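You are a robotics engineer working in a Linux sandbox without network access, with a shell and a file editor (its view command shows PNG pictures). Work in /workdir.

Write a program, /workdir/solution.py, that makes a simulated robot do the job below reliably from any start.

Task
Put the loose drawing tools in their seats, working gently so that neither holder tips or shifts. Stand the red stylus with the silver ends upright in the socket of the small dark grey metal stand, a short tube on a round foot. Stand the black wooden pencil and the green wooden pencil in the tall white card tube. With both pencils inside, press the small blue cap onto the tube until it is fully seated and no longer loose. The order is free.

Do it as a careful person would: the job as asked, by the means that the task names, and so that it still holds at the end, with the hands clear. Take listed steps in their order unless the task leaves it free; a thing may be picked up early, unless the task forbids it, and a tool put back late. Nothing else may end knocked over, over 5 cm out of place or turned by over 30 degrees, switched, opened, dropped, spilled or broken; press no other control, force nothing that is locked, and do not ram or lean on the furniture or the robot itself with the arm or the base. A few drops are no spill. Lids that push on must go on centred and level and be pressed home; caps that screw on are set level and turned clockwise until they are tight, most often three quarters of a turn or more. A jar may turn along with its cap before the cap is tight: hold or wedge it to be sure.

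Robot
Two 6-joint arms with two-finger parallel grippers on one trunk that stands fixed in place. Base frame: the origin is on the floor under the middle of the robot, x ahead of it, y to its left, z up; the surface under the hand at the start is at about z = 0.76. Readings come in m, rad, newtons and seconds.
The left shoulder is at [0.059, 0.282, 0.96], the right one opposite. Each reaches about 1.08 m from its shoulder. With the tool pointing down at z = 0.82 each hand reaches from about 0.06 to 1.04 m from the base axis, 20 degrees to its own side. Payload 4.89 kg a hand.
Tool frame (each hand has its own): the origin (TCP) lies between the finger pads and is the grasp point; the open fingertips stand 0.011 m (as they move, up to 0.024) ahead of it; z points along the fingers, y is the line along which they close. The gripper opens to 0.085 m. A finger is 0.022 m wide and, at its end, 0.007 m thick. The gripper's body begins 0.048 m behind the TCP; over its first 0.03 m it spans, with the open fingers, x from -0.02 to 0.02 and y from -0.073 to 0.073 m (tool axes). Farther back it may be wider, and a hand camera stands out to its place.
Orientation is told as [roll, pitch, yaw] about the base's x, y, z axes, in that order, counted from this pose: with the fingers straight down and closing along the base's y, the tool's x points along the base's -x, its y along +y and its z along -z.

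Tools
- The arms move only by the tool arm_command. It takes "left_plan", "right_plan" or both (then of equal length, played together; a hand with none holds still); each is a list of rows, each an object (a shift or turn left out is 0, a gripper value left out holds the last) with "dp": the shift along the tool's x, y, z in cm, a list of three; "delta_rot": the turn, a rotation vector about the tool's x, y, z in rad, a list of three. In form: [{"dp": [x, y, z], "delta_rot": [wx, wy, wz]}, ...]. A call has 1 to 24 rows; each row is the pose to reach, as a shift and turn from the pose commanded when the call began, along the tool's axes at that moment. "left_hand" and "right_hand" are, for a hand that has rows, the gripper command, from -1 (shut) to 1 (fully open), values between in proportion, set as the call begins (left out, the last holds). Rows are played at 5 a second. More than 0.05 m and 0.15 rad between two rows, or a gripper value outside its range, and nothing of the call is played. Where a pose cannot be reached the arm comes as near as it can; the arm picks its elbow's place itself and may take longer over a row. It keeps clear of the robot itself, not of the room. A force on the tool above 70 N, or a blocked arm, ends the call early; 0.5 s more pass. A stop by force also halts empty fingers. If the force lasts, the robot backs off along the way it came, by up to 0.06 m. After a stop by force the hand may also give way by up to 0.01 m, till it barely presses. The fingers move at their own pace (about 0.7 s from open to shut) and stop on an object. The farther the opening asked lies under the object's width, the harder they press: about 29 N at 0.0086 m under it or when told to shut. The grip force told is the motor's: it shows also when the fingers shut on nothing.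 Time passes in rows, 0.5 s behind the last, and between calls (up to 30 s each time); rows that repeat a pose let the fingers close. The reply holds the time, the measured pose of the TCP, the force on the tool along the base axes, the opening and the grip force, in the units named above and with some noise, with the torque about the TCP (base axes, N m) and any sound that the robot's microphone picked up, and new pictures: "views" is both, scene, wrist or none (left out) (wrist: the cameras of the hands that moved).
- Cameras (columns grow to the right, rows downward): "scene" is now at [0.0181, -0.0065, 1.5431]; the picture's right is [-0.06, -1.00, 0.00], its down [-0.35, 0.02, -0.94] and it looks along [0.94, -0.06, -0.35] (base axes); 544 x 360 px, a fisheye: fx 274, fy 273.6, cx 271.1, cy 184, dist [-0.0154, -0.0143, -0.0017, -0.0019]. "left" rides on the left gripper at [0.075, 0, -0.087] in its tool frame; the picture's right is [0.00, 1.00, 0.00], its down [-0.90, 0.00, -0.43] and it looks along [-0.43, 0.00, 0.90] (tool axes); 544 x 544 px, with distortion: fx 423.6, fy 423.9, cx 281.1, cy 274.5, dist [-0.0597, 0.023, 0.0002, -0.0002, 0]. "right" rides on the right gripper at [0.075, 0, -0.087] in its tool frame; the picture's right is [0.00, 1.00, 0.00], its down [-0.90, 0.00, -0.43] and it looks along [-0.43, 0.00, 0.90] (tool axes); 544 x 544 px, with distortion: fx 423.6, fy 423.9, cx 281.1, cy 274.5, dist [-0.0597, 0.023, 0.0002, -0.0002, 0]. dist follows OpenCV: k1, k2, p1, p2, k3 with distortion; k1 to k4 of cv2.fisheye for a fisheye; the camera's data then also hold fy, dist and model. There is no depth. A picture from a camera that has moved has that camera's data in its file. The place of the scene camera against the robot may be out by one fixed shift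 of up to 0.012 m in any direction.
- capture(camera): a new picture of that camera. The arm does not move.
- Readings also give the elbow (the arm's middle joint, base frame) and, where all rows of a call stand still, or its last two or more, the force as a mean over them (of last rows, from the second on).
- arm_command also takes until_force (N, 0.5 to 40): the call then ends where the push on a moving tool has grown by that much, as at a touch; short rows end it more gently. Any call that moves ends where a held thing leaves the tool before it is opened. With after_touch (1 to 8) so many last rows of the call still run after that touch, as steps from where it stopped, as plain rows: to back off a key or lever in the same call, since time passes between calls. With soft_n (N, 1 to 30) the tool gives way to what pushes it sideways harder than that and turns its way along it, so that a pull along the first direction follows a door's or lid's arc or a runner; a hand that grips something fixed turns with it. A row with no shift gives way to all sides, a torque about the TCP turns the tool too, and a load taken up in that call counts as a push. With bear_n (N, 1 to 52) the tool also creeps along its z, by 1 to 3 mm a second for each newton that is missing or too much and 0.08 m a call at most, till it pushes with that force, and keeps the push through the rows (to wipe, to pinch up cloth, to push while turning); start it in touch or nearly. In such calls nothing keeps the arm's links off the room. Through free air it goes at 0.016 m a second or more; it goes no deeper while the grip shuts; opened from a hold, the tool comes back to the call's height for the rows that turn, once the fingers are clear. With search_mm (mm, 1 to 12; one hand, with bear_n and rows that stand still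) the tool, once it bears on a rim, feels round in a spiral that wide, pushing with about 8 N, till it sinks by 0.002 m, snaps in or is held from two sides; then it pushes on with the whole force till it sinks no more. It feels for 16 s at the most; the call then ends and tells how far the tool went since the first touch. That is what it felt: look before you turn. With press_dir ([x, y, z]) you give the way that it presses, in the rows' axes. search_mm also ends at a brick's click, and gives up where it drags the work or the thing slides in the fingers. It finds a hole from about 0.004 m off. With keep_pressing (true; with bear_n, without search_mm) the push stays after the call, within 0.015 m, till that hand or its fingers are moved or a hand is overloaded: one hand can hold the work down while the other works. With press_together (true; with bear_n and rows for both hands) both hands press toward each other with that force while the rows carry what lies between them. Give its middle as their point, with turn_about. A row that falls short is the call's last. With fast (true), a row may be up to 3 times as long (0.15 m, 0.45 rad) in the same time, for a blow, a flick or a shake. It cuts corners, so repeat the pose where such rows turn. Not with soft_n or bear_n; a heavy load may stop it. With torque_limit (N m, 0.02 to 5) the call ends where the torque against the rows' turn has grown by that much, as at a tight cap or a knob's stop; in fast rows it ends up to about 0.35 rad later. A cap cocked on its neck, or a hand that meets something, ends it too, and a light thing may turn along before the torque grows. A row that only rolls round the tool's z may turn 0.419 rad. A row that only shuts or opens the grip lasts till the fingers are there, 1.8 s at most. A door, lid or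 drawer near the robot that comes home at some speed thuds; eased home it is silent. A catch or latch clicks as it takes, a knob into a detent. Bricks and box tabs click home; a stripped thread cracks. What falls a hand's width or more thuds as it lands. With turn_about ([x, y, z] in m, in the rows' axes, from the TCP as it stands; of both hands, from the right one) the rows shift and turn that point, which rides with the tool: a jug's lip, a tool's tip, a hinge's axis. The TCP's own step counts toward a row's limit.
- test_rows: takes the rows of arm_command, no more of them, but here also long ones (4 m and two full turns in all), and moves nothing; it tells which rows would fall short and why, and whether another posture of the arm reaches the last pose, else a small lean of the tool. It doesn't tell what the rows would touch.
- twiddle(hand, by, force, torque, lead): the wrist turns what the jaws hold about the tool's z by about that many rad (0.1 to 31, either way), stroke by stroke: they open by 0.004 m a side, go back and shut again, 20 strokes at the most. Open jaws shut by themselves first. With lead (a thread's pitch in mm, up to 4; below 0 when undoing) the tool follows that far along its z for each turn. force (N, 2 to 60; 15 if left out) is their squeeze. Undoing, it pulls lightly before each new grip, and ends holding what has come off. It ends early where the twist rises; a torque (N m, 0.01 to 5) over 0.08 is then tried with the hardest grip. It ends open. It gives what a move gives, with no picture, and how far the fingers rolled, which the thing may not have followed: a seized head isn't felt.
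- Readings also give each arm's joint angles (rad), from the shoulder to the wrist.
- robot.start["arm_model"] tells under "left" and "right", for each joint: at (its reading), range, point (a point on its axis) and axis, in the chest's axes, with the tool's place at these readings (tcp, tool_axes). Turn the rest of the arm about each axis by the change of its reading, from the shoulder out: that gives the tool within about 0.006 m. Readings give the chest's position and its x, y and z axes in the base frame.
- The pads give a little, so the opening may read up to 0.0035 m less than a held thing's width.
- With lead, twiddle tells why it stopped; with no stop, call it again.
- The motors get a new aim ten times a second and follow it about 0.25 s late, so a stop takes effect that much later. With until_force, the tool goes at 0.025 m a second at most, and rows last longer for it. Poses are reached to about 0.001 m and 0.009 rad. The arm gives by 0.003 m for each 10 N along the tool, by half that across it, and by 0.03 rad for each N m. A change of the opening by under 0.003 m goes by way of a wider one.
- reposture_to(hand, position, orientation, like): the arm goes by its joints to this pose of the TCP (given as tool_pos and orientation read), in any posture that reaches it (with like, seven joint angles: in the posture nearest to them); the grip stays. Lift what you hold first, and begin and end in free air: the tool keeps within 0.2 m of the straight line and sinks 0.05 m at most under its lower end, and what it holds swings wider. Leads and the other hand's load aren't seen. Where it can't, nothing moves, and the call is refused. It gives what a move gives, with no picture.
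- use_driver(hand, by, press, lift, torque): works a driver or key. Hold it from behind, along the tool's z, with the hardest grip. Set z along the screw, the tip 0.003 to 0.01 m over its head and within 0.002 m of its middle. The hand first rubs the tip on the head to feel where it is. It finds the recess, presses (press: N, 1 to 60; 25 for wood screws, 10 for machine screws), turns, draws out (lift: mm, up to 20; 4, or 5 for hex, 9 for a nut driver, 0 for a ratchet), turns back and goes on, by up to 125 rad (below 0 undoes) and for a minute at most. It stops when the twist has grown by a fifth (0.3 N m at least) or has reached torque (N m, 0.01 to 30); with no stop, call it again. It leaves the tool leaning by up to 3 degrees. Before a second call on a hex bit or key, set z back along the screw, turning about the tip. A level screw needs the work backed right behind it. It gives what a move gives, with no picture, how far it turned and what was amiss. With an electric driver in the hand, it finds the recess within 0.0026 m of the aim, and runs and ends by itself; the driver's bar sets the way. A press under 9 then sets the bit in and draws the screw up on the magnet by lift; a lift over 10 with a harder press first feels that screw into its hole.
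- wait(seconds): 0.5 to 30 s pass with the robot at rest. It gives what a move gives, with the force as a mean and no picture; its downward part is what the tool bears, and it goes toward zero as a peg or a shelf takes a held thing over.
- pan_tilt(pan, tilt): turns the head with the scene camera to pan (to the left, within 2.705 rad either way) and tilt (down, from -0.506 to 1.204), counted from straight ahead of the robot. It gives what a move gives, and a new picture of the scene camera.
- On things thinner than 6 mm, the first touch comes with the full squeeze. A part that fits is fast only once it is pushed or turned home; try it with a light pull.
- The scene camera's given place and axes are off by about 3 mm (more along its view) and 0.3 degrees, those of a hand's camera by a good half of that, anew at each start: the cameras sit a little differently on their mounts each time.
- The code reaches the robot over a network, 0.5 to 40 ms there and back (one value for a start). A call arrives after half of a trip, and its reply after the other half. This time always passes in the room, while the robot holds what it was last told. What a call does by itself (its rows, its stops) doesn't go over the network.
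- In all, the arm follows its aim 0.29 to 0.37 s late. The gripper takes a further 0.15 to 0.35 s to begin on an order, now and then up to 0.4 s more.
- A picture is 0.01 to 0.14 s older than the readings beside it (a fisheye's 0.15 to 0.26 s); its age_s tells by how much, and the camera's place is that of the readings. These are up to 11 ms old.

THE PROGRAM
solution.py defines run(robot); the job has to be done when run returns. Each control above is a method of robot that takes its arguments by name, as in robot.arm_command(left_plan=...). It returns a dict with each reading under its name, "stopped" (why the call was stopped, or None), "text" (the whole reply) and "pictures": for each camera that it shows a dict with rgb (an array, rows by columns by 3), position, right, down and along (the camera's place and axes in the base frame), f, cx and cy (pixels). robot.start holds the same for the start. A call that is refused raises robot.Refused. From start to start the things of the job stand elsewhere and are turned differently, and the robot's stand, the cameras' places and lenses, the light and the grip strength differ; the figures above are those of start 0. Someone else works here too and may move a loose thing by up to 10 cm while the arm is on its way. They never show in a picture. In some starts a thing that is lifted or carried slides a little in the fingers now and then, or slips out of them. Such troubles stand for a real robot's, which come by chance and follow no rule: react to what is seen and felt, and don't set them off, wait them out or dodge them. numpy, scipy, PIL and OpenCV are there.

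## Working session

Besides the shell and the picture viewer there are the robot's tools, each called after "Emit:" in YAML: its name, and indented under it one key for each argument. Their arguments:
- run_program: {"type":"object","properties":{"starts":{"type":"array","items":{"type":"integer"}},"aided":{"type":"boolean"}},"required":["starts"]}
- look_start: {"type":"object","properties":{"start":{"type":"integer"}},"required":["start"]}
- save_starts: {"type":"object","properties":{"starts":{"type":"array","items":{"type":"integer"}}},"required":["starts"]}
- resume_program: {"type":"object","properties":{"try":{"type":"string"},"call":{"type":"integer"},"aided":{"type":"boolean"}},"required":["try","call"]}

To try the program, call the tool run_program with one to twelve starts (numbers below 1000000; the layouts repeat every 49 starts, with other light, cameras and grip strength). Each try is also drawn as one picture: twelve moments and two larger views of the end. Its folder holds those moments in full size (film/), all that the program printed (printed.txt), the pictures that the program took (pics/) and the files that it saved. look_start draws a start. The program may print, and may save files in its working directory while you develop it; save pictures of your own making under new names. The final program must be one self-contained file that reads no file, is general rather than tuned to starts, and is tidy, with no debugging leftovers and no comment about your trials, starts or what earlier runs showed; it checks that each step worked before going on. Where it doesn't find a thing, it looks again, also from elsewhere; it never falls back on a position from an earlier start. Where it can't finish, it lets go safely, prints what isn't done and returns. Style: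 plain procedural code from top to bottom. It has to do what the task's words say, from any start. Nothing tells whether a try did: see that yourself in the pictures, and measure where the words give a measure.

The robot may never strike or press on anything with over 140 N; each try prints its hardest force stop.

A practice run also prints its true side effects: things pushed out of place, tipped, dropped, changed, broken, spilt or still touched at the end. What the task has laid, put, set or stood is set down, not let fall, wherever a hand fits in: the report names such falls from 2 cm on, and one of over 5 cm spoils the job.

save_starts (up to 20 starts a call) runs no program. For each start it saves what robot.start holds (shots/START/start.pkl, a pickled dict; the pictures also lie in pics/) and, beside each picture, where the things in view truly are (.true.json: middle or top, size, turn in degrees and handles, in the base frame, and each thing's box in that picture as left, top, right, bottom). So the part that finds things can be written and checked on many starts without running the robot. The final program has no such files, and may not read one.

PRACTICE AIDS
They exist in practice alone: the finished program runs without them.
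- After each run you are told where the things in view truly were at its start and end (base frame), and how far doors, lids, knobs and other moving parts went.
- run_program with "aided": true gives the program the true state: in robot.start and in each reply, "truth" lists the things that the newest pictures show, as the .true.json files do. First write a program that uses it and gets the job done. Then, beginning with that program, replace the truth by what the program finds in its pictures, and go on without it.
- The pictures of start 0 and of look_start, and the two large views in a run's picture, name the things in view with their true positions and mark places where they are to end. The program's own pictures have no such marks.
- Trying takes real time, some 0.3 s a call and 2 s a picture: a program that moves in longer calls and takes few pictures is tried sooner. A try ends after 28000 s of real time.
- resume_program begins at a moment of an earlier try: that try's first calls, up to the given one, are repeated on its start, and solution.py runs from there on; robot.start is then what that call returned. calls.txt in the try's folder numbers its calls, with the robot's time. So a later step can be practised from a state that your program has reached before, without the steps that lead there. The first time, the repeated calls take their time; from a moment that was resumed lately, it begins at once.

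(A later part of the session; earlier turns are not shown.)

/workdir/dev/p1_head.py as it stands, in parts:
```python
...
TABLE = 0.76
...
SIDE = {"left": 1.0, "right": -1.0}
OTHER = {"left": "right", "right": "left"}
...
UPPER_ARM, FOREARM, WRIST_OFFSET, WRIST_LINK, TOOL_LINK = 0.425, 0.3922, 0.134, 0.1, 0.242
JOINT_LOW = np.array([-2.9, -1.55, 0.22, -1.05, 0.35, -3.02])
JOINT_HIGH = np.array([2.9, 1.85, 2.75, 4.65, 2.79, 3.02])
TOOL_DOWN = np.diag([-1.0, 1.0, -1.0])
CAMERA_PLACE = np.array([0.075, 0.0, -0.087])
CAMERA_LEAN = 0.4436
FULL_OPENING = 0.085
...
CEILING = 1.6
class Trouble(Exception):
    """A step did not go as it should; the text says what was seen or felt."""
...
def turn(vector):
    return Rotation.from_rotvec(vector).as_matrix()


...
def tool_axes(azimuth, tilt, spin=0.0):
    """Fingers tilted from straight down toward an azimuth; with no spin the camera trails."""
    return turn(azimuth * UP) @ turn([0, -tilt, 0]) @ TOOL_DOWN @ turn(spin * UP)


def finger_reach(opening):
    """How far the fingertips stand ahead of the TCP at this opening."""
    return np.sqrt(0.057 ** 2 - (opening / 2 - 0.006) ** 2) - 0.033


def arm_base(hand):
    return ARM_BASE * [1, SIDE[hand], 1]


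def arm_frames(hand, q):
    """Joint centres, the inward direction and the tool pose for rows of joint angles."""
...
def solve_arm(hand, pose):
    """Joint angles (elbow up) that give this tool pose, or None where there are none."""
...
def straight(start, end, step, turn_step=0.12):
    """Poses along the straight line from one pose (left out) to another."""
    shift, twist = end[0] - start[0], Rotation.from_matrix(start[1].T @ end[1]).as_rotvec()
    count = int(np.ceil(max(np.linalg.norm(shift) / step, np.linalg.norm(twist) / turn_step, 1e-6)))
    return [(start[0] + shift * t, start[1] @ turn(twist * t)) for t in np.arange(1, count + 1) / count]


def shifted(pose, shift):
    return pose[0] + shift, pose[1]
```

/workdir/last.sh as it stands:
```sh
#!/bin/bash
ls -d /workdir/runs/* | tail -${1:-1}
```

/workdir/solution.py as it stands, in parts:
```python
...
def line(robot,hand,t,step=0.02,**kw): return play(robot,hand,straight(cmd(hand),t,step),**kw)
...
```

```bash
cd /workdir; cat $(./last.sh)/printed.txt | grep -v "^left_\|^right_\|^chest\|^head" | sed "s/('drawing p[^)]*), //g; s/('stylus', \[0.625, -0.032, 0.765\], 160.0, 3), //" | cut -c1-200; ls $(./last.sh)/pics/*.png | xargs -n1 basename | tr '\n' ' '
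```

```text
 right err [1.5 2.3 0.9] [-4.7  3.1 -5.7] t 112.3 F [0.0, -0.5, -0.8] w 0.0466 0.0 z 1.1209  []
 right err [-0.2  0.  -0.7] [-4.7  3.1 -5.7] t 116.7 F [0.0, 0.2, -0.2] w 0.0462 0.0 z 0.8206  []
 right err [ 1.6  0.2 -0.1] [-4.7  3.1 -5.7] t 118.5 F [-0.1, 0.4, 0.1] w 0.0462 0.1 z 0.7912  []
  shot right [('card tube', [0.671, -0.401, 0.86], -90.0, 0), ('blue cap', [0.62, -0.2, 0.765], -90.0, 0), ('stylus st', [0.692, 0.112, 0.785], -179.0, 0)]
 right err [1.5 0.2 0.1] [-6.6  3.1 -6.4] t 120.7 F [-0.3, 1.0, 0.8] w 0.0344 32.9 z 0.7914  []
  shot right [('card tube', [0.671, -0.401, 0.86], -90.0, 0), ('blue cap', [0.62, -0.2, 0.765], -90.0, 0), ('stylus st', [0.692, 0.112, 0.785], -179.0, 0)]
 right err [2.4 1.3 0.9] [-4.7  3.1 -4.7] t 124.7 F [-0.7, 0.5, 0.5] w 0.0344 33.0 z 1.0422  []
  shot right [('card tube', [0.671, -0.401, 0.86], -90.0, 0), ('blue cap', [0.621, -0.199, 1.016], -90.0, 0), ('stylus st', [0.692, 0.112, 0.785], -179.0, 0)]
 right err [0.6 0.8 1.4] [-2.7  1.8 -5.3] t 128.3 F [1.2, 0.4, 0.6] w 0.0344 32.7 z 1.0122  []
  shot right [('card tube', [0.671, -0.401, 0.86], -90.0, 0), ('blue cap', [0.674, -0.399, 0.986], -90.0, 15), ('stylus st', [0.692, 0.112, 0.785], -179.0, 0)]
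 left err [0.4 0.3 0.2] [-1.5  1.4 -1.3] t 133.0 F [0.2, 0.2, 0.0] w 0.0249 0.0 z 1.0081  []
 right err [0.7 0.  1.1] [-2.7  1.8 -5.3] t 134.5 F [-0.2, -0.1, 0.9] w 0.0344 32.9 z 0.9934  []
  shot left [('card tube', [0.671, -0.401, 0.86], -90.0, 0), ('blue cap', [0.674, -0.4, 0.968], -90.0, 15)]
 right err [0.2 0.8 1.7] [-2.7  1.8 -5.3] t 136.5 F [-0.6, -0.4, 0.7] w 0.0344 32.8 z 0.9938  []
  shot left [('card tube', [0.67, -0.401, 0.86], -90.0, 0), ('blue cap', [0.669, -0.399, 0.968], -90.0, 15)]
 right err [0.3 0.6 0.6] [-5.   0.6 -5.5] t 138.8 F [0.8, 0.9, -0.4] w 0.0344 32.9 z 0.9918  []
  shot left [('card tube', [0.671, -0.4, 0.86], -90.0, 0), ('blue cap', [0.67, -0.399, 0.966], -90.0, 10)]
 right err [0.4 0.5 1.1] [-6.7  4.3 -3.9] t 141.0 F [0.2, 1.0, 0.4] w 0.0344 33.7 z 0.9911  []
  shot left [('card tube', [0.671, -0.4, 0.86], -90.0, 0), ('blue cap', [0.67, -0.4, 0.965], -90.0, 5)]
 right err [0.4 1.4 1.4] [-4.7  4.  -4.7] t 143.4 F [-0.3, 0.1, -0.8] w 0.0344 32.7 z 0.99  []
  shot left [('card tube', [0.671, -0.4, 0.86], -90.0, 1), ('blue cap', [0.67, -0.399, 0.964], -90.0, 0)]
 right err [0.7 0.4 0.9] [-4.7  4.  -4.7] t 145.2 F [0.0, 0.1, 1.3] w 0.0344 32.4 z 0.9881  []
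  shot left [('card tube', [0.671, -0.4, 0.86], -90.0, 0), ('blue cap', [0.672, -0.4, 0.962], -90.0, 0)]
 right err [0.7 0.4 0.9] [-4.7  4.  -4.7] t 147.4 F [0.5, 0.2, -0.4] w 0.046 0.0 z 0.9881  []
  shot left [('card tube', [0.671, -0.401, 0.86], -90.0, 0), ('blue cap', [0.671, -0.401, 0.958], -90.0, 0)]
 right err [1.7 0.5 2. ] [-4.7  2.  -4.7] t 149.0 F [1.1, -0.3, -0.2] w 0.0462 0.1 z 1.0092  []
 right err [1.4 0.7 1.9] [-4.7  2.  -4.7] t 151.4 F [0.2, -0.4, -0.1] w 0.0223 0.1 z 1.0091  []
 right err [1.  0.9 1.3] [-3.8  5.1 -1.4] t 153.0 F [0.0, 0.4, 0.3] w 0.0223 0.0 z 0.9954  []
 right err [0.7 1.2 9.8] [-1.9 -1.9 -0.7] t 157.7 F [0.3, -0.3, 2.9] w 0.0226 0.1 z 0.9879 stopped in row 21 (right hand): the force on the tool changed by as much as was asked; the commanded pose now
n: [-0.0003, 0.0, 0.96]
heard: snap
stopped in row 21 (right hand): the force on the tool changed by as much as was asked; the commanded pose now lies on the row's line, as far along as the tool got
  shot left [('card tube', [0.671, -0.401, 0.86], -90.0, 0), ('blue cap', [0.671, -0.401, 0.957], -90.0, 0)]
 right err [0.7 1.2 0.1] [-3.8 -1.9 -1.4] t 158.7 F [0.4, -0.4, 4.1] w 0.0226 0.1 z 0.9879  []
 right err [ 1.   0.3 -0.3] [-2.8  0.1 -1. ] t 160.5 F [0.3, 0.6, -0.3] w 0.0226 0.1 z 1.0238  []
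  shot left [('card tube', [0.671, -0.401, 0.86], -90.0, 0), ('blue cap', [0.671, -0.401, 0.957], -90.0, 0)]
 left err [0.4 2.1 0. ] [ 0. -2.  0.] t 164.4 F [0.6, -0.1, 0.1] w 0.0249 0.0 z 1.1  []
 right err [1.5 2.3 0.4] [-3.  0. -7.] t 166.8 F [0.0, -0.5, 0.8] w 0.0226 0.0 z 1.1504  []
 left err [-1.4 -0.5 -0.4] [ 1.8  0.8 -0.1] t 173.9 F [0.0, 0.4, 0.1] w 0.0278 0.0 z 0.8651  []
  shot left [('card tube', [0.671, -0.401, 0.86], -90.0, 0), ('stylus st', [0.692, 0.112, 0.785], -179.0, 0), ('blue cap', [0.671, -0.401, 0.957], -90.0, 0)]
 left err [-0.5  0.4  0.1] [0.5 1.3 0.5] t 176.2 F [0.7, -0.8, 0.2] w 0.0278 0.0 z 0.7956  []
 left err [-0.8  0.6 -0.5] [0.5 1.3 0.5] t 178.3 F [0.2, -0.1, -0.1] w 0.0278 0.1 z 0.785  []
 left err [-0.9  0.6 -0.5] [0.5 1.3 0.5] t 180.7 F [0.5, -0.4, 0.0] w 0.0088 32.6 z 0.785  []
  shot left [('stylus', [0.625, -0.034, 0.765], 160.0, 0), ('card tube', [0.671, -0.401, 0.86], -90.0, 0), ('stylus st', [0.692, 0.112, 0.785], -179.0, 0), ('blue cap', [0.671, -0.401, 0.957], -90.0, 
 left err [ 0.6  0.1 -0.2] [0.5 1.3 0.5] t 183.8 F [-0.1, 0.1, -0.7] w 0.0088 32.8 z 0.9353  []
  shot left [('stylus', [0.626, -0.034, 0.915], 160.0, 0), ('card tube', [0.671, -0.401, 0.86], -90.0, 0), ('stylus st', [0.692, 0.112, 0.785], -179.0, 0), ('blue cap', [0.671, -0.401, 0.957], -90.0, 
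 left err [ 0.5 -0.  -0.4] [-4.3  2.4  0.4] t 190.2 F [0.2, 0.0, -0.3] w 0.0088 33.2 z 0.9459  []
 left err [-0.4  1.1 -0.5] [-4.3  2.4  0.4] t 192.2 F [-0.2, 0.8, 0.2] w 0.0088 32.7 z 0.8978  []
  shot left [('stylus', [0.692, 0.115, 0.882], 42.0, 90), ('card tube', [0.671, -0.401, 0.86], -90.0, 0), ('stylus st', [0.692, 0.112, 0.785], -179.0, 0), ('blue cap', [0.671, -0.401, 0.957], -90.0, 0
 right err [ 3.   0.5 -2.4] [-3.8  3.8 -5.6] t 196.2 F [0.4, -0.9, -0.1] w 0.0226 0.1 z 0.9404  []
  shot right [('stylus', [0.693, 0.115, 0.882], 41.0, 90), ('card tube', [0.671, -0.401, 0.86], -90.0, 0), ('stylus st', [0.692, 0.112, 0.785], -179.0, 0), ('blue cap', [0.671, -0.401, 0.957], -90.0, 
 left err [ 0.9 -0.4 -0.9] [-4.3  2.4 -1.6] t 200.4 F [-0.3, 0.0, -0.3] w 0.0088 32.7 z 0.8504  []
  shot right [('stylus', [0.694, 0.114, 0.835], 40.0, 90), ('card tube', [0.671, -0.401, 0.86], -90.0, 0), ('stylus st', [0.692, 0.112, 0.785], -179.0, 0), ('blue cap', [0.671, -0.401, 0.957], -90.0, 
 left err [0.6 0.7 4.2] [-5.2  0.6  0.4] t 203.1 F [0.7, -0.7, 0.8] w 0.0088 32.7 z 0.8445 stopped in row 11 (left hand): the force on the tool changed by as much as was asked; the commanded pose now 
  shot right [('stylus', [0.694, 0.114, 0.829], 40.0, 90), ('card tube', [0.671, -0.401, 0.86], -90.0, 0), ('stylus st', [0.692, 0.112, 0.785], -179.0, 0), ('blue cap', [0.671, -0.401, 0.957], -90.0, 
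 left err [0.6 0.7 0. ] [-5.2  0.6  0.4] t 205.3 F [-1.2, -0.4, 0.2] w 0.0306 0.0 z 0.8445  []
  shot right [('stylus', [0.695, 0.116, 0.829], 45.0, 89), ('card tube', [0.671, -0.401, 0.86], -90.0, 0), ('stylus st', [0.692, 0.112, 0.785], -179.0, 0), ('blue cap', [0.671, -0.401, 0.957], -90.0, 
 left err [ 0.9  0.2 -0.9] [-5.2  0.6  0.4] t 207.4 F [-0.8, 0.5, 0.8] w 0.0306 0.0 z 0.886  []
  shot right [('stylus', [0.695, 0.116, 0.829], 45.0, 89), ('card tube', [0.671, -0.401, 0.86], -90.0, 0), ('stylus st', [0.692, 0.112, 0.785], -179.0, 0), ('blue cap', [0.671, -0.401, 0.957], -90.0, 
  shot left [('stylus', [0.695, 0.116, 0.829], 45.0, 89), ('card tube', [0.671, -0.401, 0.86], -90.0, 0), ('stylus st', [0.692, 0.112, 0.785], -179.0, 0), ('blue cap', [0.671, -0.401, 0.957], -90.0, 0
075_right.png 077_right.png 080_right.png 082_right.png 086_left.png 088_left.png 090_left.png 093_left.png 095_left.png 097_left.png 099_left.png 106_left.png 109_left.png 115_left.png 120_left.png 122_left.png 127_left.png 129_right.png 132_right.png 134_right.png 136_right.png 138_right.png 139_left.png 
```

```bash
cd /workdir/dev; cat > p2_motion.py <<'E'

def pose_of(cell, hand):
    """The tool's measured pose."""
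    angles = cell.reply[hand + "_orientation"]
    return np.array(cell.reply[hand + "_tool_pos"]), Rotation.from_euler("xyz", angles).as_matrix() @ TOOL_DOWN


def joints_of(cell, hand):
    return np.delete(cell.reply[hand + "_joint angles"], 2)


def opening_of(cell, hand):
    return cell.reply[hand + "_grip_width"]


# ---------------------------------------------------------------- keeping clear

def hand_balls(opening, load):
    """Balls (x, y, z, radius) in the tool frame that cover the hand and its load; the first
    twelve are the finger pads."""
    half, reach = opening / 2, finger_reach(opening)
    balls = [(x, side * (half + 0.004), reach - back, 0.007)
             for side in (1, -1) for x in (0.006, -0.006) for back in (0.006, 0.018, 0.03)]
    for side in (1, -1):
        balls += [(0, side * (half + 0.013), reach - 0.046, 0.018),
                  (0, side * (0.03 + half / 2), reach - 0.064, 0.019),
                  (0, side * (0.046 + half / 5), -0.06, 0.02), (0, side * 0.022, -0.078, 0.026)]
    balls += [(0.082, 0, -0.1, 0.024), (0.052, 0, -0.116, 0.012), (-0.044, 0, -0.094, 0.024),
              (-0.044, 0, -0.11, 0.022)]
    balls += [(0, 0, z, 0.045) for z in (-0.12, -0.15, -0.18, -0.21, -0.24, -0.265)]
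    if load is not None:
        along = np.linspace(0, load.kind.length, 12)[:, None]
        balls += [(*point, load.kind.radius) for point in load.point - along * load.axis]
    return np.array(balls)


def arm_balls(hand, q, opening, load=None):
    """Centres (one row per posture) and radii of balls that cover a whole arm, hand first."""
    arm, balls = arm_frames(hand, q), hand_balls(opening, load)
    centres, radii = [arm.tcp[:, None] + np.einsum("nij,kj->nki", arm.axes, balls[:, :3])], [balls[:, 3]]
    aside = WRIST_OFFSET * arm.inward
    for start, end, radius, count in ((arm.knuckle, arm.wrist + aside - 0.02 * arm.link, 0.045, 4),
                                      (arm.wrist + aside, arm.wrist - 0.02 * arm.inward, 0.048, 5),
                                      (arm.wrist, arm.elbow, 0.052, 10), (arm.elbow, arm.elbow + aside, 0.07, 3),
                                      (arm.elbow + aside, arm_base(hand) + aside, 0.063, 8)):
        centres.append(start[:, None] + np.linspace(0, 1, count)[:, None] * (end - start)[:, None])
        radii.append(np.full(count, radius))
    return np.concatenate(centres, 1), np.concatenate(radii)


def posts(cell, ignore):
    """What stands on the table, as upright cylinders (x, y, radius, top)."""
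    rows = [(9.0, 0.0, 0.0, TABLE)]
    for name, thing in cell.things.items():
        if name in ignore or thing is None:
            continue
        if thing.kind.shape == "rod":
            points = thing.point - np.linspace(0, thing.kind.length, 16)[:, None] * thing.axis
            rows += [(x, y, 0.006, z + 0.005) for x, y, z in points]
        else:
            rows += [(*thing.point[:2], radius, TABLE + top) for radius, top in thing.kind.outline]
    return np.array(rows)


def clearance(cell, hand, q, opening, load=None, ignore=(), low=False):
    """The smallest gap between an arm in these postures and its surroundings. With low, the
    fingers and their load may come down to the table."""
    centres, radii = arm_balls(hand, q, opening, load)
    rows = posts(cell, ignore)
    across = np.linalg.norm(centres[:, :, None, :2] - rows[:, :2], axis=-1) - rows[:, 2]
    gaps = np.hypot(np.maximum(across, 0), np.maximum(centres[:, :, None, 2] - rows[:, 3], 0)).min(-1)
    height = centres[..., 2] - TABLE
    ground = np.hypot(table_lookup(cell.clutter_distance, centres), np.maximum(height - CLUTTER_HEIGHT, 0))
    ground = np.minimum(ground, height)
    if low:
        near_tcp = np.linalg.norm(centres[0] - arm_frames(hand, q).tcp[0], axis=-1) < 0.04
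        ground[:, near_tcp | (radii < 0.01)] = np.inf
    return (np.minimum(np.minimum(gaps, ground), CEILING - centres[..., 2]) - radii).min()


def arm_gap(cell, hand, q, opening, load=None):
    """The smallest gap between an arm in these postures and the other arm where it is now."""
    other = OTHER[hand]
    centres, radii = arm_balls(hand, q, opening, load)
    (fixed,), fixed_radii = arm_balls(other, joints_of(cell, other), opening_of(cell, other), cell.load[other])
    return (np.linalg.norm(centres[:, :, None] - fixed, axis=-1) - radii[:, None] - fixed_radii).min()


def postures(hand, poses):
    """Joint angles along straight lines through these poses, or None if the arm can't follow."""
    fine = poses[:1] + [pose for a, b in zip(poses, poses[1:]) for pose in straight(a, b, 0.03)]
    q = []
    for pose in fine[::-1]:
        q.insert(0, solve_arm(hand, pose))
        if q[0] is None:
            return None
    return np.array(q) if len(q) == 1 or np.abs(np.diff(q, axis=0)).max() < 0.6 else None


def strain(q):
    """A cost that grows as postures come near a straight elbow or a joint's end."""
    return np.maximum(0.4 - np.minimum(q - JOINT_LOW, JOINT_HIGH - q).min(0), 0).sum()


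def route(cell, hand, goal, opening):
    """A clear way through joint space to the goal posture: the shortest of a fan of ways that
    raise or draw in the arm first. None if there is none."""
    start, load = joints_of(cell, hand), cell.load[hand]
    rise, fold = np.array([0, -1, 0, -1, 0, 0]), np.array([0, -1, 1, 0, 0, 0])
    lifts = [a * rise + b * fold for a, b in ((0, 0), (0.15, 0), (0.3, 0), (0.45, 0), (0.2, 0.3), (0.15, 0.6))]
    ways = [np.clip([start + a, goal + b], JOINT_LOW - 0.03, JOINT_HIGH + 0.03) for a in lifts for b in lifts]
    ways = sorted((np.vstack([start, way, goal]) for way in ways),
                  key=lambda way: np.linalg.norm(np.diff(way, axis=0), axis=1).sum())
    best, best_gap = None, 0.006
    for way in ways:
        q = np.vstack([np.linspace(a, b, int(np.abs(b - a).max() / 0.04) + 2) for a, b in zip(way, way[1:])])
        tcp = arm_frames(hand, q).tcp
        from_ends = np.minimum(np.linalg.norm(tcp - tcp[0], axis=1), np.linalg.norm(tcp - tcp[-1], axis=1))
        gap = min(clearance(cell, hand, q, opening, load), arm_gap(cell, hand, q[::2], opening, load) - 0.02)
        if gap > best_gap:
            best, best_gap = q, gap
        if gap > 0.015 and (from_ends.max() < 0.08 or clearance(cell, hand, q[from_ends >= 0.08], opening, load) > 0.045):
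            return q
    return best


# ---------------------------------------------------------------- moving

def play(cell, hand, poses, opening=None, **limits):
    """Command these poses as rows. Returns why the motion was stopped, or None."""
    if opening is not None:
        limits[hand + "_hand"] = 2 * opening / FULL_OPENING - 1
    for first in range(0, len(poses), 24):
        part, (place, axes) = poses[first:first + 24], cell.aim[hand]
        rows = [{"dp": (100 * axes.T @ (p - place)).tolist(),
                 "delta_rot": Rotation.from_matrix(axes.T @ r).as_rotvec().tolist()} for p, r in part]
        cell.reply = cell.robot.arm_command(**{hand + "_plan": rows}, **limits)
        cell.heard += str(cell.reply.get("heard", ""))
        now = pose_of(cell, hand)
        if cell.reply["stopped"]:
            way = [cell.aim[hand]] + part
            way = way[:1] + [pose for a, b in zip(way, way[1:]) for pose in straight(a, b, 0.0005, 0.005)]
            cell.aim[hand] = min(way, key=lambda pose: pose_gap(pose, now))
            return cell.reply["stopped"]
        cell.aim[hand] = part[-1]
        if "until_force" not in limits and pose_gap(part[-1], now) > 0.025:
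            return "the arm fell short"
    return None


def pose_gap(a, b):
    return np.linalg.norm(a[0] - b[0]) + 0.2 * Rotation.from_matrix(a[1].T @ b[1]).magnitude()


def paced(poses, step):
    """Rows picked from a finely spaced way: at most a step apart, and easing out at the end."""
    places, axes = np.array([pose[0] for pose in poses]), np.array([pose[1] for pose in poses])
    turns = Rotation.from_matrix(axes[:-1].transpose(0, 2, 1) @ axes[1:]).as_rotvec()
    effort = np.maximum(np.linalg.norm(np.diff(places, axis=0), axis=1) / step, np.linalg.norm(turns, axis=1) / 0.13)
    progress = np.concatenate([[0], np.cumsum(effort + 1e-9)])
    tail = [0, 0.03, 0.12, 0.35, 0.8] if step > 0.005 else [0]
    rows = []
    for left in np.concatenate([tail, np.arange(tail[-1] + 0.9, progress[-1])])[::-1]:
        if left < progress[-1]:
            at = np.interp(progress[-1] - left, progress, np.arange(len(poses)))
            i = min(int(at), len(poses) - 2)
            rows.append((places[i] + (at - i) * (places[i + 1] - places[i]), axes[i] @ turn((at - i) * turns[i])))
    return rows


def glide(cell, hand, goal, step=0.025, **limits):
    """Move the tool in a straight line. Returns why it was stopped, or None."""
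    return play(cell, hand, paced([cell.aim[hand]] + straight(cell.aim[hand], goal, 0.02), step), **limits)


def travel(cell, hand, goal, opening=None):
    """Move the tool to a pose by a clear way; the other arm makes room if it must."""
    posture, width = solve_arm(hand, goal), max(opening or 0, opening_of(cell, hand))
    way = None if posture is None else route(cell, hand, posture, width)
    if way is None and posture is not None and cell.load[OTHER[hand]] is None and goal is not PARK[hand]:
        park(cell, OTHER[hand])
        way = route(cell, hand, posture, width)
    if way is None:
        raise Trouble(f"there is no clear way for the {hand} arm")
    arm = arm_frames(hand, way)
    stopped = play(cell, hand, paced([cell.aim[hand]] + list(zip(arm.tcp, arm.axes))[1:], 0.04), opening)
    if stopped:
        raise Trouble(f"the {hand} arm was stopped on its way: {stopped}")


def park(cell, hand):
    if pose_gap(cell.aim[hand], PARK[hand]) > 0.01:
        travel(cell, hand, PARK[hand])


def set_fingers(cell, hand, opening):
    play(cell, hand, [cell.aim[hand]] * 5, opening)
    for _ in range(3):
        before = opening_of(cell, hand)
        play(cell, hand, [cell.aim[hand]])
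        if abs(opening_of(cell, hand) - before) < 0.0008:
            break


def trim(cell, hand, point, goal, tolerance):
    """Nudge the tool until the point that rides on it reads within a tolerance of the goal."""
    for _ in range(5):
        place, axes = pose_of(cell, hand)
        error = goal - place - axes @ point
        if np.all(np.abs(error) <= tolerance):
            return
        play(cell, hand, [shifted(cell.aim[hand], np.clip(0.8 * error, -0.004, 0.004))])


def camera_pose(target, distance, azimuth, lean, spin):
    """The tool pose from which its camera faces a target, leaning from straight down."""
    facing = tool_axes(azimuth, lean, spin)
    axes = facing @ turn([0, CAMERA_LEAN, 0])
    return np.asarray(target) - distance * facing[:, 2] - axes @ CAMERA_PLACE, axes

E
cat > p1b_tmp.py <<'E'
CLUTTER_HEIGHT=0.07
PARK={hand:(np.array([0.42,0.7*side,1.2]),tool_axes(0.6*side,0)) for hand,side in SIDE.items()}
def table_lookup(m,c): return np.full(c.shape[:-1],9.0)
SURVEY = [((0.68, 0.45), 0.47, 0, 10, 0), ((0.97, 0.42), 0.5, 0, 28, 0), ((0.97, 0.1), 0.5, -20, 28, 0),
          ((0.7, 0.1), 0.45, 0, 5, 90), ((0.72, 0.3), 0.42, 0, 10, -90), ((0.7, 0.22), 0.4, 0, 15, -150)]
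def survey_poses(hand):
    s=SIDE[hand]
    return [camera_pose((x,s*y,TABLE),dist,*np.radians([s*az,lean,s*spin])) for (x,y),dist,az,lean,spin in SURVEY]
E
cat > exp6run.py <<'E'
def run(robot):
    cell=SimpleNamespace(robot=robot,reply=robot.start,things={},load={'left':None,'right':None},heard='',clutter_distance=None)
    cell.aim={h:pose_of(cell,h) for h in SIDE}
    for hand in ('left','right'):
        park(cell,OTHER[hand])
        for p in survey_poses(hand):
            travel(cell,hand,p); robot.capture(camera=hand)
            print(hand,cell.reply['time'],np.round(1000*(pose_of(cell,hand)[0]-p[0]),1))
E
cat p1_head.py p2_motion.py p1b_tmp.py exp6run.py > ../solution.py; python3 -c "
exec(open('../solution.py').read())
np.set_printoptions(precision=2,suppress=True)
for h in SIDE:
  print(solve_arm(h,PARK[h]))
  for p in survey_poses(h):
    q=solve_arm(h,p)
    if q is None: print(None,p[0]); continue
    c,r=arm_balls(h,q,0.085); c=c[0]; m=c[:,0]>0.4
    print(p[0],q,(c[:,2]-r)[m].min().round(3),(c[:,2]+r).max().round(3))
"
```

```text
[-0.96 -0.12  1.54  1.42  1.57 -0.36]
[0.65 0.45 1.12] [-0.25  0.36  1.16  1.26  1.64 -0.24] 1.106 1.43
[0.81 0.42 1.12] [-0.18  0.6   0.85  1.5   1.56 -0.18] 1.106 1.428
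[0.82 0.15 1.12] [ 0.17  0.81  0.5   1.35  1.56 -0.18] 1.106 1.428
[0.67 0.07 1.1 ] [ 0.47  0.61  0.91  1.38  2.   -1.05] 1.08 1.382
[0.67 0.33 1.06] [-0.26  0.18  1.66  1.88  1.1   1.28] 1.043 1.448
[0.6  0.24 1.03] [-0.   -0.01  2.19  2.83  1.35  2.66] 1.012 1.455
[-0.96 -0.12  1.54  1.42  1.57 -0.36]
[ 0.65 -0.45  1.12] [-0.25  0.36  1.16  1.26  1.64 -0.24] 1.106 1.43
[ 0.81 -0.42  1.12] [-0.18  0.6   0.85  1.5   1.56 -0.18] 1.106 1.428
[ 0.82 -0.15  1.12] [ 0.17  0.81  0.5   1.35  1.56 -0.18] 1.106 1.428
[ 0.67 -0.07  1.1 ] [ 0.47  0.61  0.91  1.38  2.   -1.05] 1.08 1.382
[ 0.67 -0.33  1.06] [-0.26  0.18  1.66  1.88  1.1   1.28] 1.043 1.448
[ 0.6  -0.24  1.03] [-0.   -0.01  2.19  2.83  1.35  2.66] 1.012 1.455
```

```bash
cd /workdir && ls && ls dev runs shots | head -120 && cat dev/p1_head.py
```

```text
dev
last.sh
mont.py
pics
runs
shots
solution.py
start0
summ.py
viz
dev:
cam.py
exp2.py
exp2run.py
exp3run.py
exp4run.py
exp5run.py
exp6run.py
grid.py
kin.py
mot0.py
p1_head.py
p1b_tmp.py
p2_motion.py
testkin.py
z.py

runs:
003_start8
004_start8
005_start8
006_start8
007_start8
008_start8
009_start8

shots:
0
1
10
11
12
13
14
15
16
17
18
19
2
20
21
22
23
24
25
26
27
28
29
3
4
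5
6
7
8
9
"""Stand the stylus in its stand, put both pencils in the card tube and press the cap home."""
from types import SimpleNamespace

import cv2
import numpy as np
from scipy.spatial.transform import Rotation

UP = np.array([0.0, 0.0, 1.0])
TABLE = 0.76

# The arms: link lengths, joint limits with a margin, and the hand camera's nominal place.
SIDE = {"left": 1.0, "right": -1.0}
OTHER = {"left": "right", "right": "left"}
ARM_BASE = np.array([0.06, 0.42, 0.96])
UPPER_ARM, FOREARM, WRIST_OFFSET, WRIST_LINK, TOOL_LINK = 0.425, 0.3922, 0.134, 0.1, 0.242
JOINT_LOW = np.array([-2.9, -1.55, 0.22, -1.05, 0.35, -3.02])
JOINT_HIGH = np.array([2.9, 1.85, 2.75, 4.65, 2.79, 3.02])
TOOL_DOWN = np.diag([-1.0, 1.0, -1.0])
CAMERA_PLACE = np.array([0.075, 0.0, -0.087])
CAMERA_LEAN = 0.4436
FULL_OPENING = 0.085
PAD_HALF_WIDTH = 0.011
CEILING = 1.6


class Trouble(Exception):
    """A step did not go as it should; the text says what was seen or felt."""


# ---------------------------------------------------------------- geometry

def unit(v):
    return np.asarray(v, float) / np.linalg.norm(v)


def heading(angle):
    return np.array([np.cos(angle), np.sin(angle), 0.0])


def bearing(v):
    return np.arctan2(v[1], v[0])


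def turn(vector):
    return Rotation.from_rotvec(vector).as_matrix()


def turn_between(a, b):
    """The smallest turn that takes direction a to direction b."""
    axis = np.cross(a, b)
    return turn(axis / max(np.linalg.norm(axis), 1e-12) * np.arctan2(np.linalg.norm(axis), a @ b))


def tool_axes(azimuth, tilt, spin=0.0):
    """Fingers tilted from straight down toward an azimuth; with no spin the camera trails."""
    return turn(azimuth * UP) @ turn([0, -tilt, 0]) @ TOOL_DOWN @ turn(spin * UP)


def finger_reach(opening):
    """How far the fingertips stand ahead of the TCP at this opening."""
    return np.sqrt(0.057 ** 2 - (opening / 2 - 0.006) ** 2) - 0.033


def arm_base(hand):
    return ARM_BASE * [1, SIDE[hand], 1]


def arm_frames(hand, q):
    """Joint centres, the inward direction and the tool pose for rows of joint angles."""
    side = SIDE[hand]
    pan, lift, bend, pitch, swing, roll = np.atleast_2d(q).T[:, :, None]
    out = np.hstack([np.cos(pan), -side * np.sin(pan), 0 * pan])
    inward = side * np.cross(out, UP)
    elbow = arm_base(hand) + UPPER_ARM * (np.sin(lift) * out + np.cos(lift) * UP)
    wrist = elbow + FOREARM * (np.sin(lift + bend) * out + np.cos(lift + bend) * UP)
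    slope = lift + bend - pitch
    link = np.cos(slope) * out - np.sin(slope) * UP
    knuckle = wrist + WRIST_OFFSET * inward + WRIST_LINK * link
    z = np.cos(swing) * inward - np.sin(swing) * (np.sin(slope) * out + np.cos(slope) * UP)
    x = side * np.sin(roll) * np.cross(z, link) - np.cos(roll) * link
    return SimpleNamespace(elbow=elbow, wrist=wrist, knuckle=knuckle, inward=inward, link=link,
                           tcp=knuckle + TOOL_LINK * z, axes=np.stack([x, np.cross(z, x), z], -1))


def solve_arm(hand, pose):
    """Joint angles (elbow up) that give this tool pose, or None where there are none."""
    side, (place, axes) = SIDE[hand], pose
    x, z = axes[:, 0], axes[:, 2]
    knuckle = place - TOOL_LINK * z - arm_base(hand)
    radius = np.hypot(*knuckle[:2])
    if radius < 2 * WRIST_OFFSET:
        return None
    azimuth = bearing(knuckle) + side * np.arcsin(WRIST_OFFSET / radius)
    out, inward = heading(azimuth), heading(azimuth - side * np.pi / 2)
    slope = np.arctan2(-z @ out, -z[2])
    link = np.cos(slope) * out - np.sin(slope) * UP
    wrist = knuckle - WRIST_LINK * link
    cosine = ((wrist @ out) ** 2 + wrist[2] ** 2 - UPPER_ARM ** 2 - FOREARM ** 2) / (2 * UPPER_ARM * FOREARM)
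    if abs(cosine) > 1:
        return None
    bend = np.arccos(cosine)
    lift = np.arctan2(wrist @ out, wrist[2]) - np.arctan2(FOREARM * np.sin(bend), UPPER_ARM + FOREARM * cosine)
    q = np.array([-side * azimuth, lift, bend, (lift + bend - slope + 1.33) % (2 * np.pi) - 1.33,
                  np.arccos(np.clip(z @ inward, -1, 1)), np.arctan2(side * x @ np.cross(z, link), -x @ link)])
    return q if np.all((q > JOINT_LOW) & (q < JOINT_HIGH)) else None


def straight(start, end, step, turn_step=0.12):
    """Poses along the straight line from one pose (left out) to another."""
    shift, twist = end[0] - start[0], Rotation.from_matrix(start[1].T @ end[1]).as_rotvec()
    count = int(np.ceil(max(np.linalg.norm(shift) / step, np.linalg.norm(twist) / turn_step, 1e-6)))
    return [(start[0] + shift * t, start[1] @ turn(twist * t)) for t in np.arange(1, count + 1) / count]


def shifted(pose, shift):
    return pose[0] + shift, pose[1]
```

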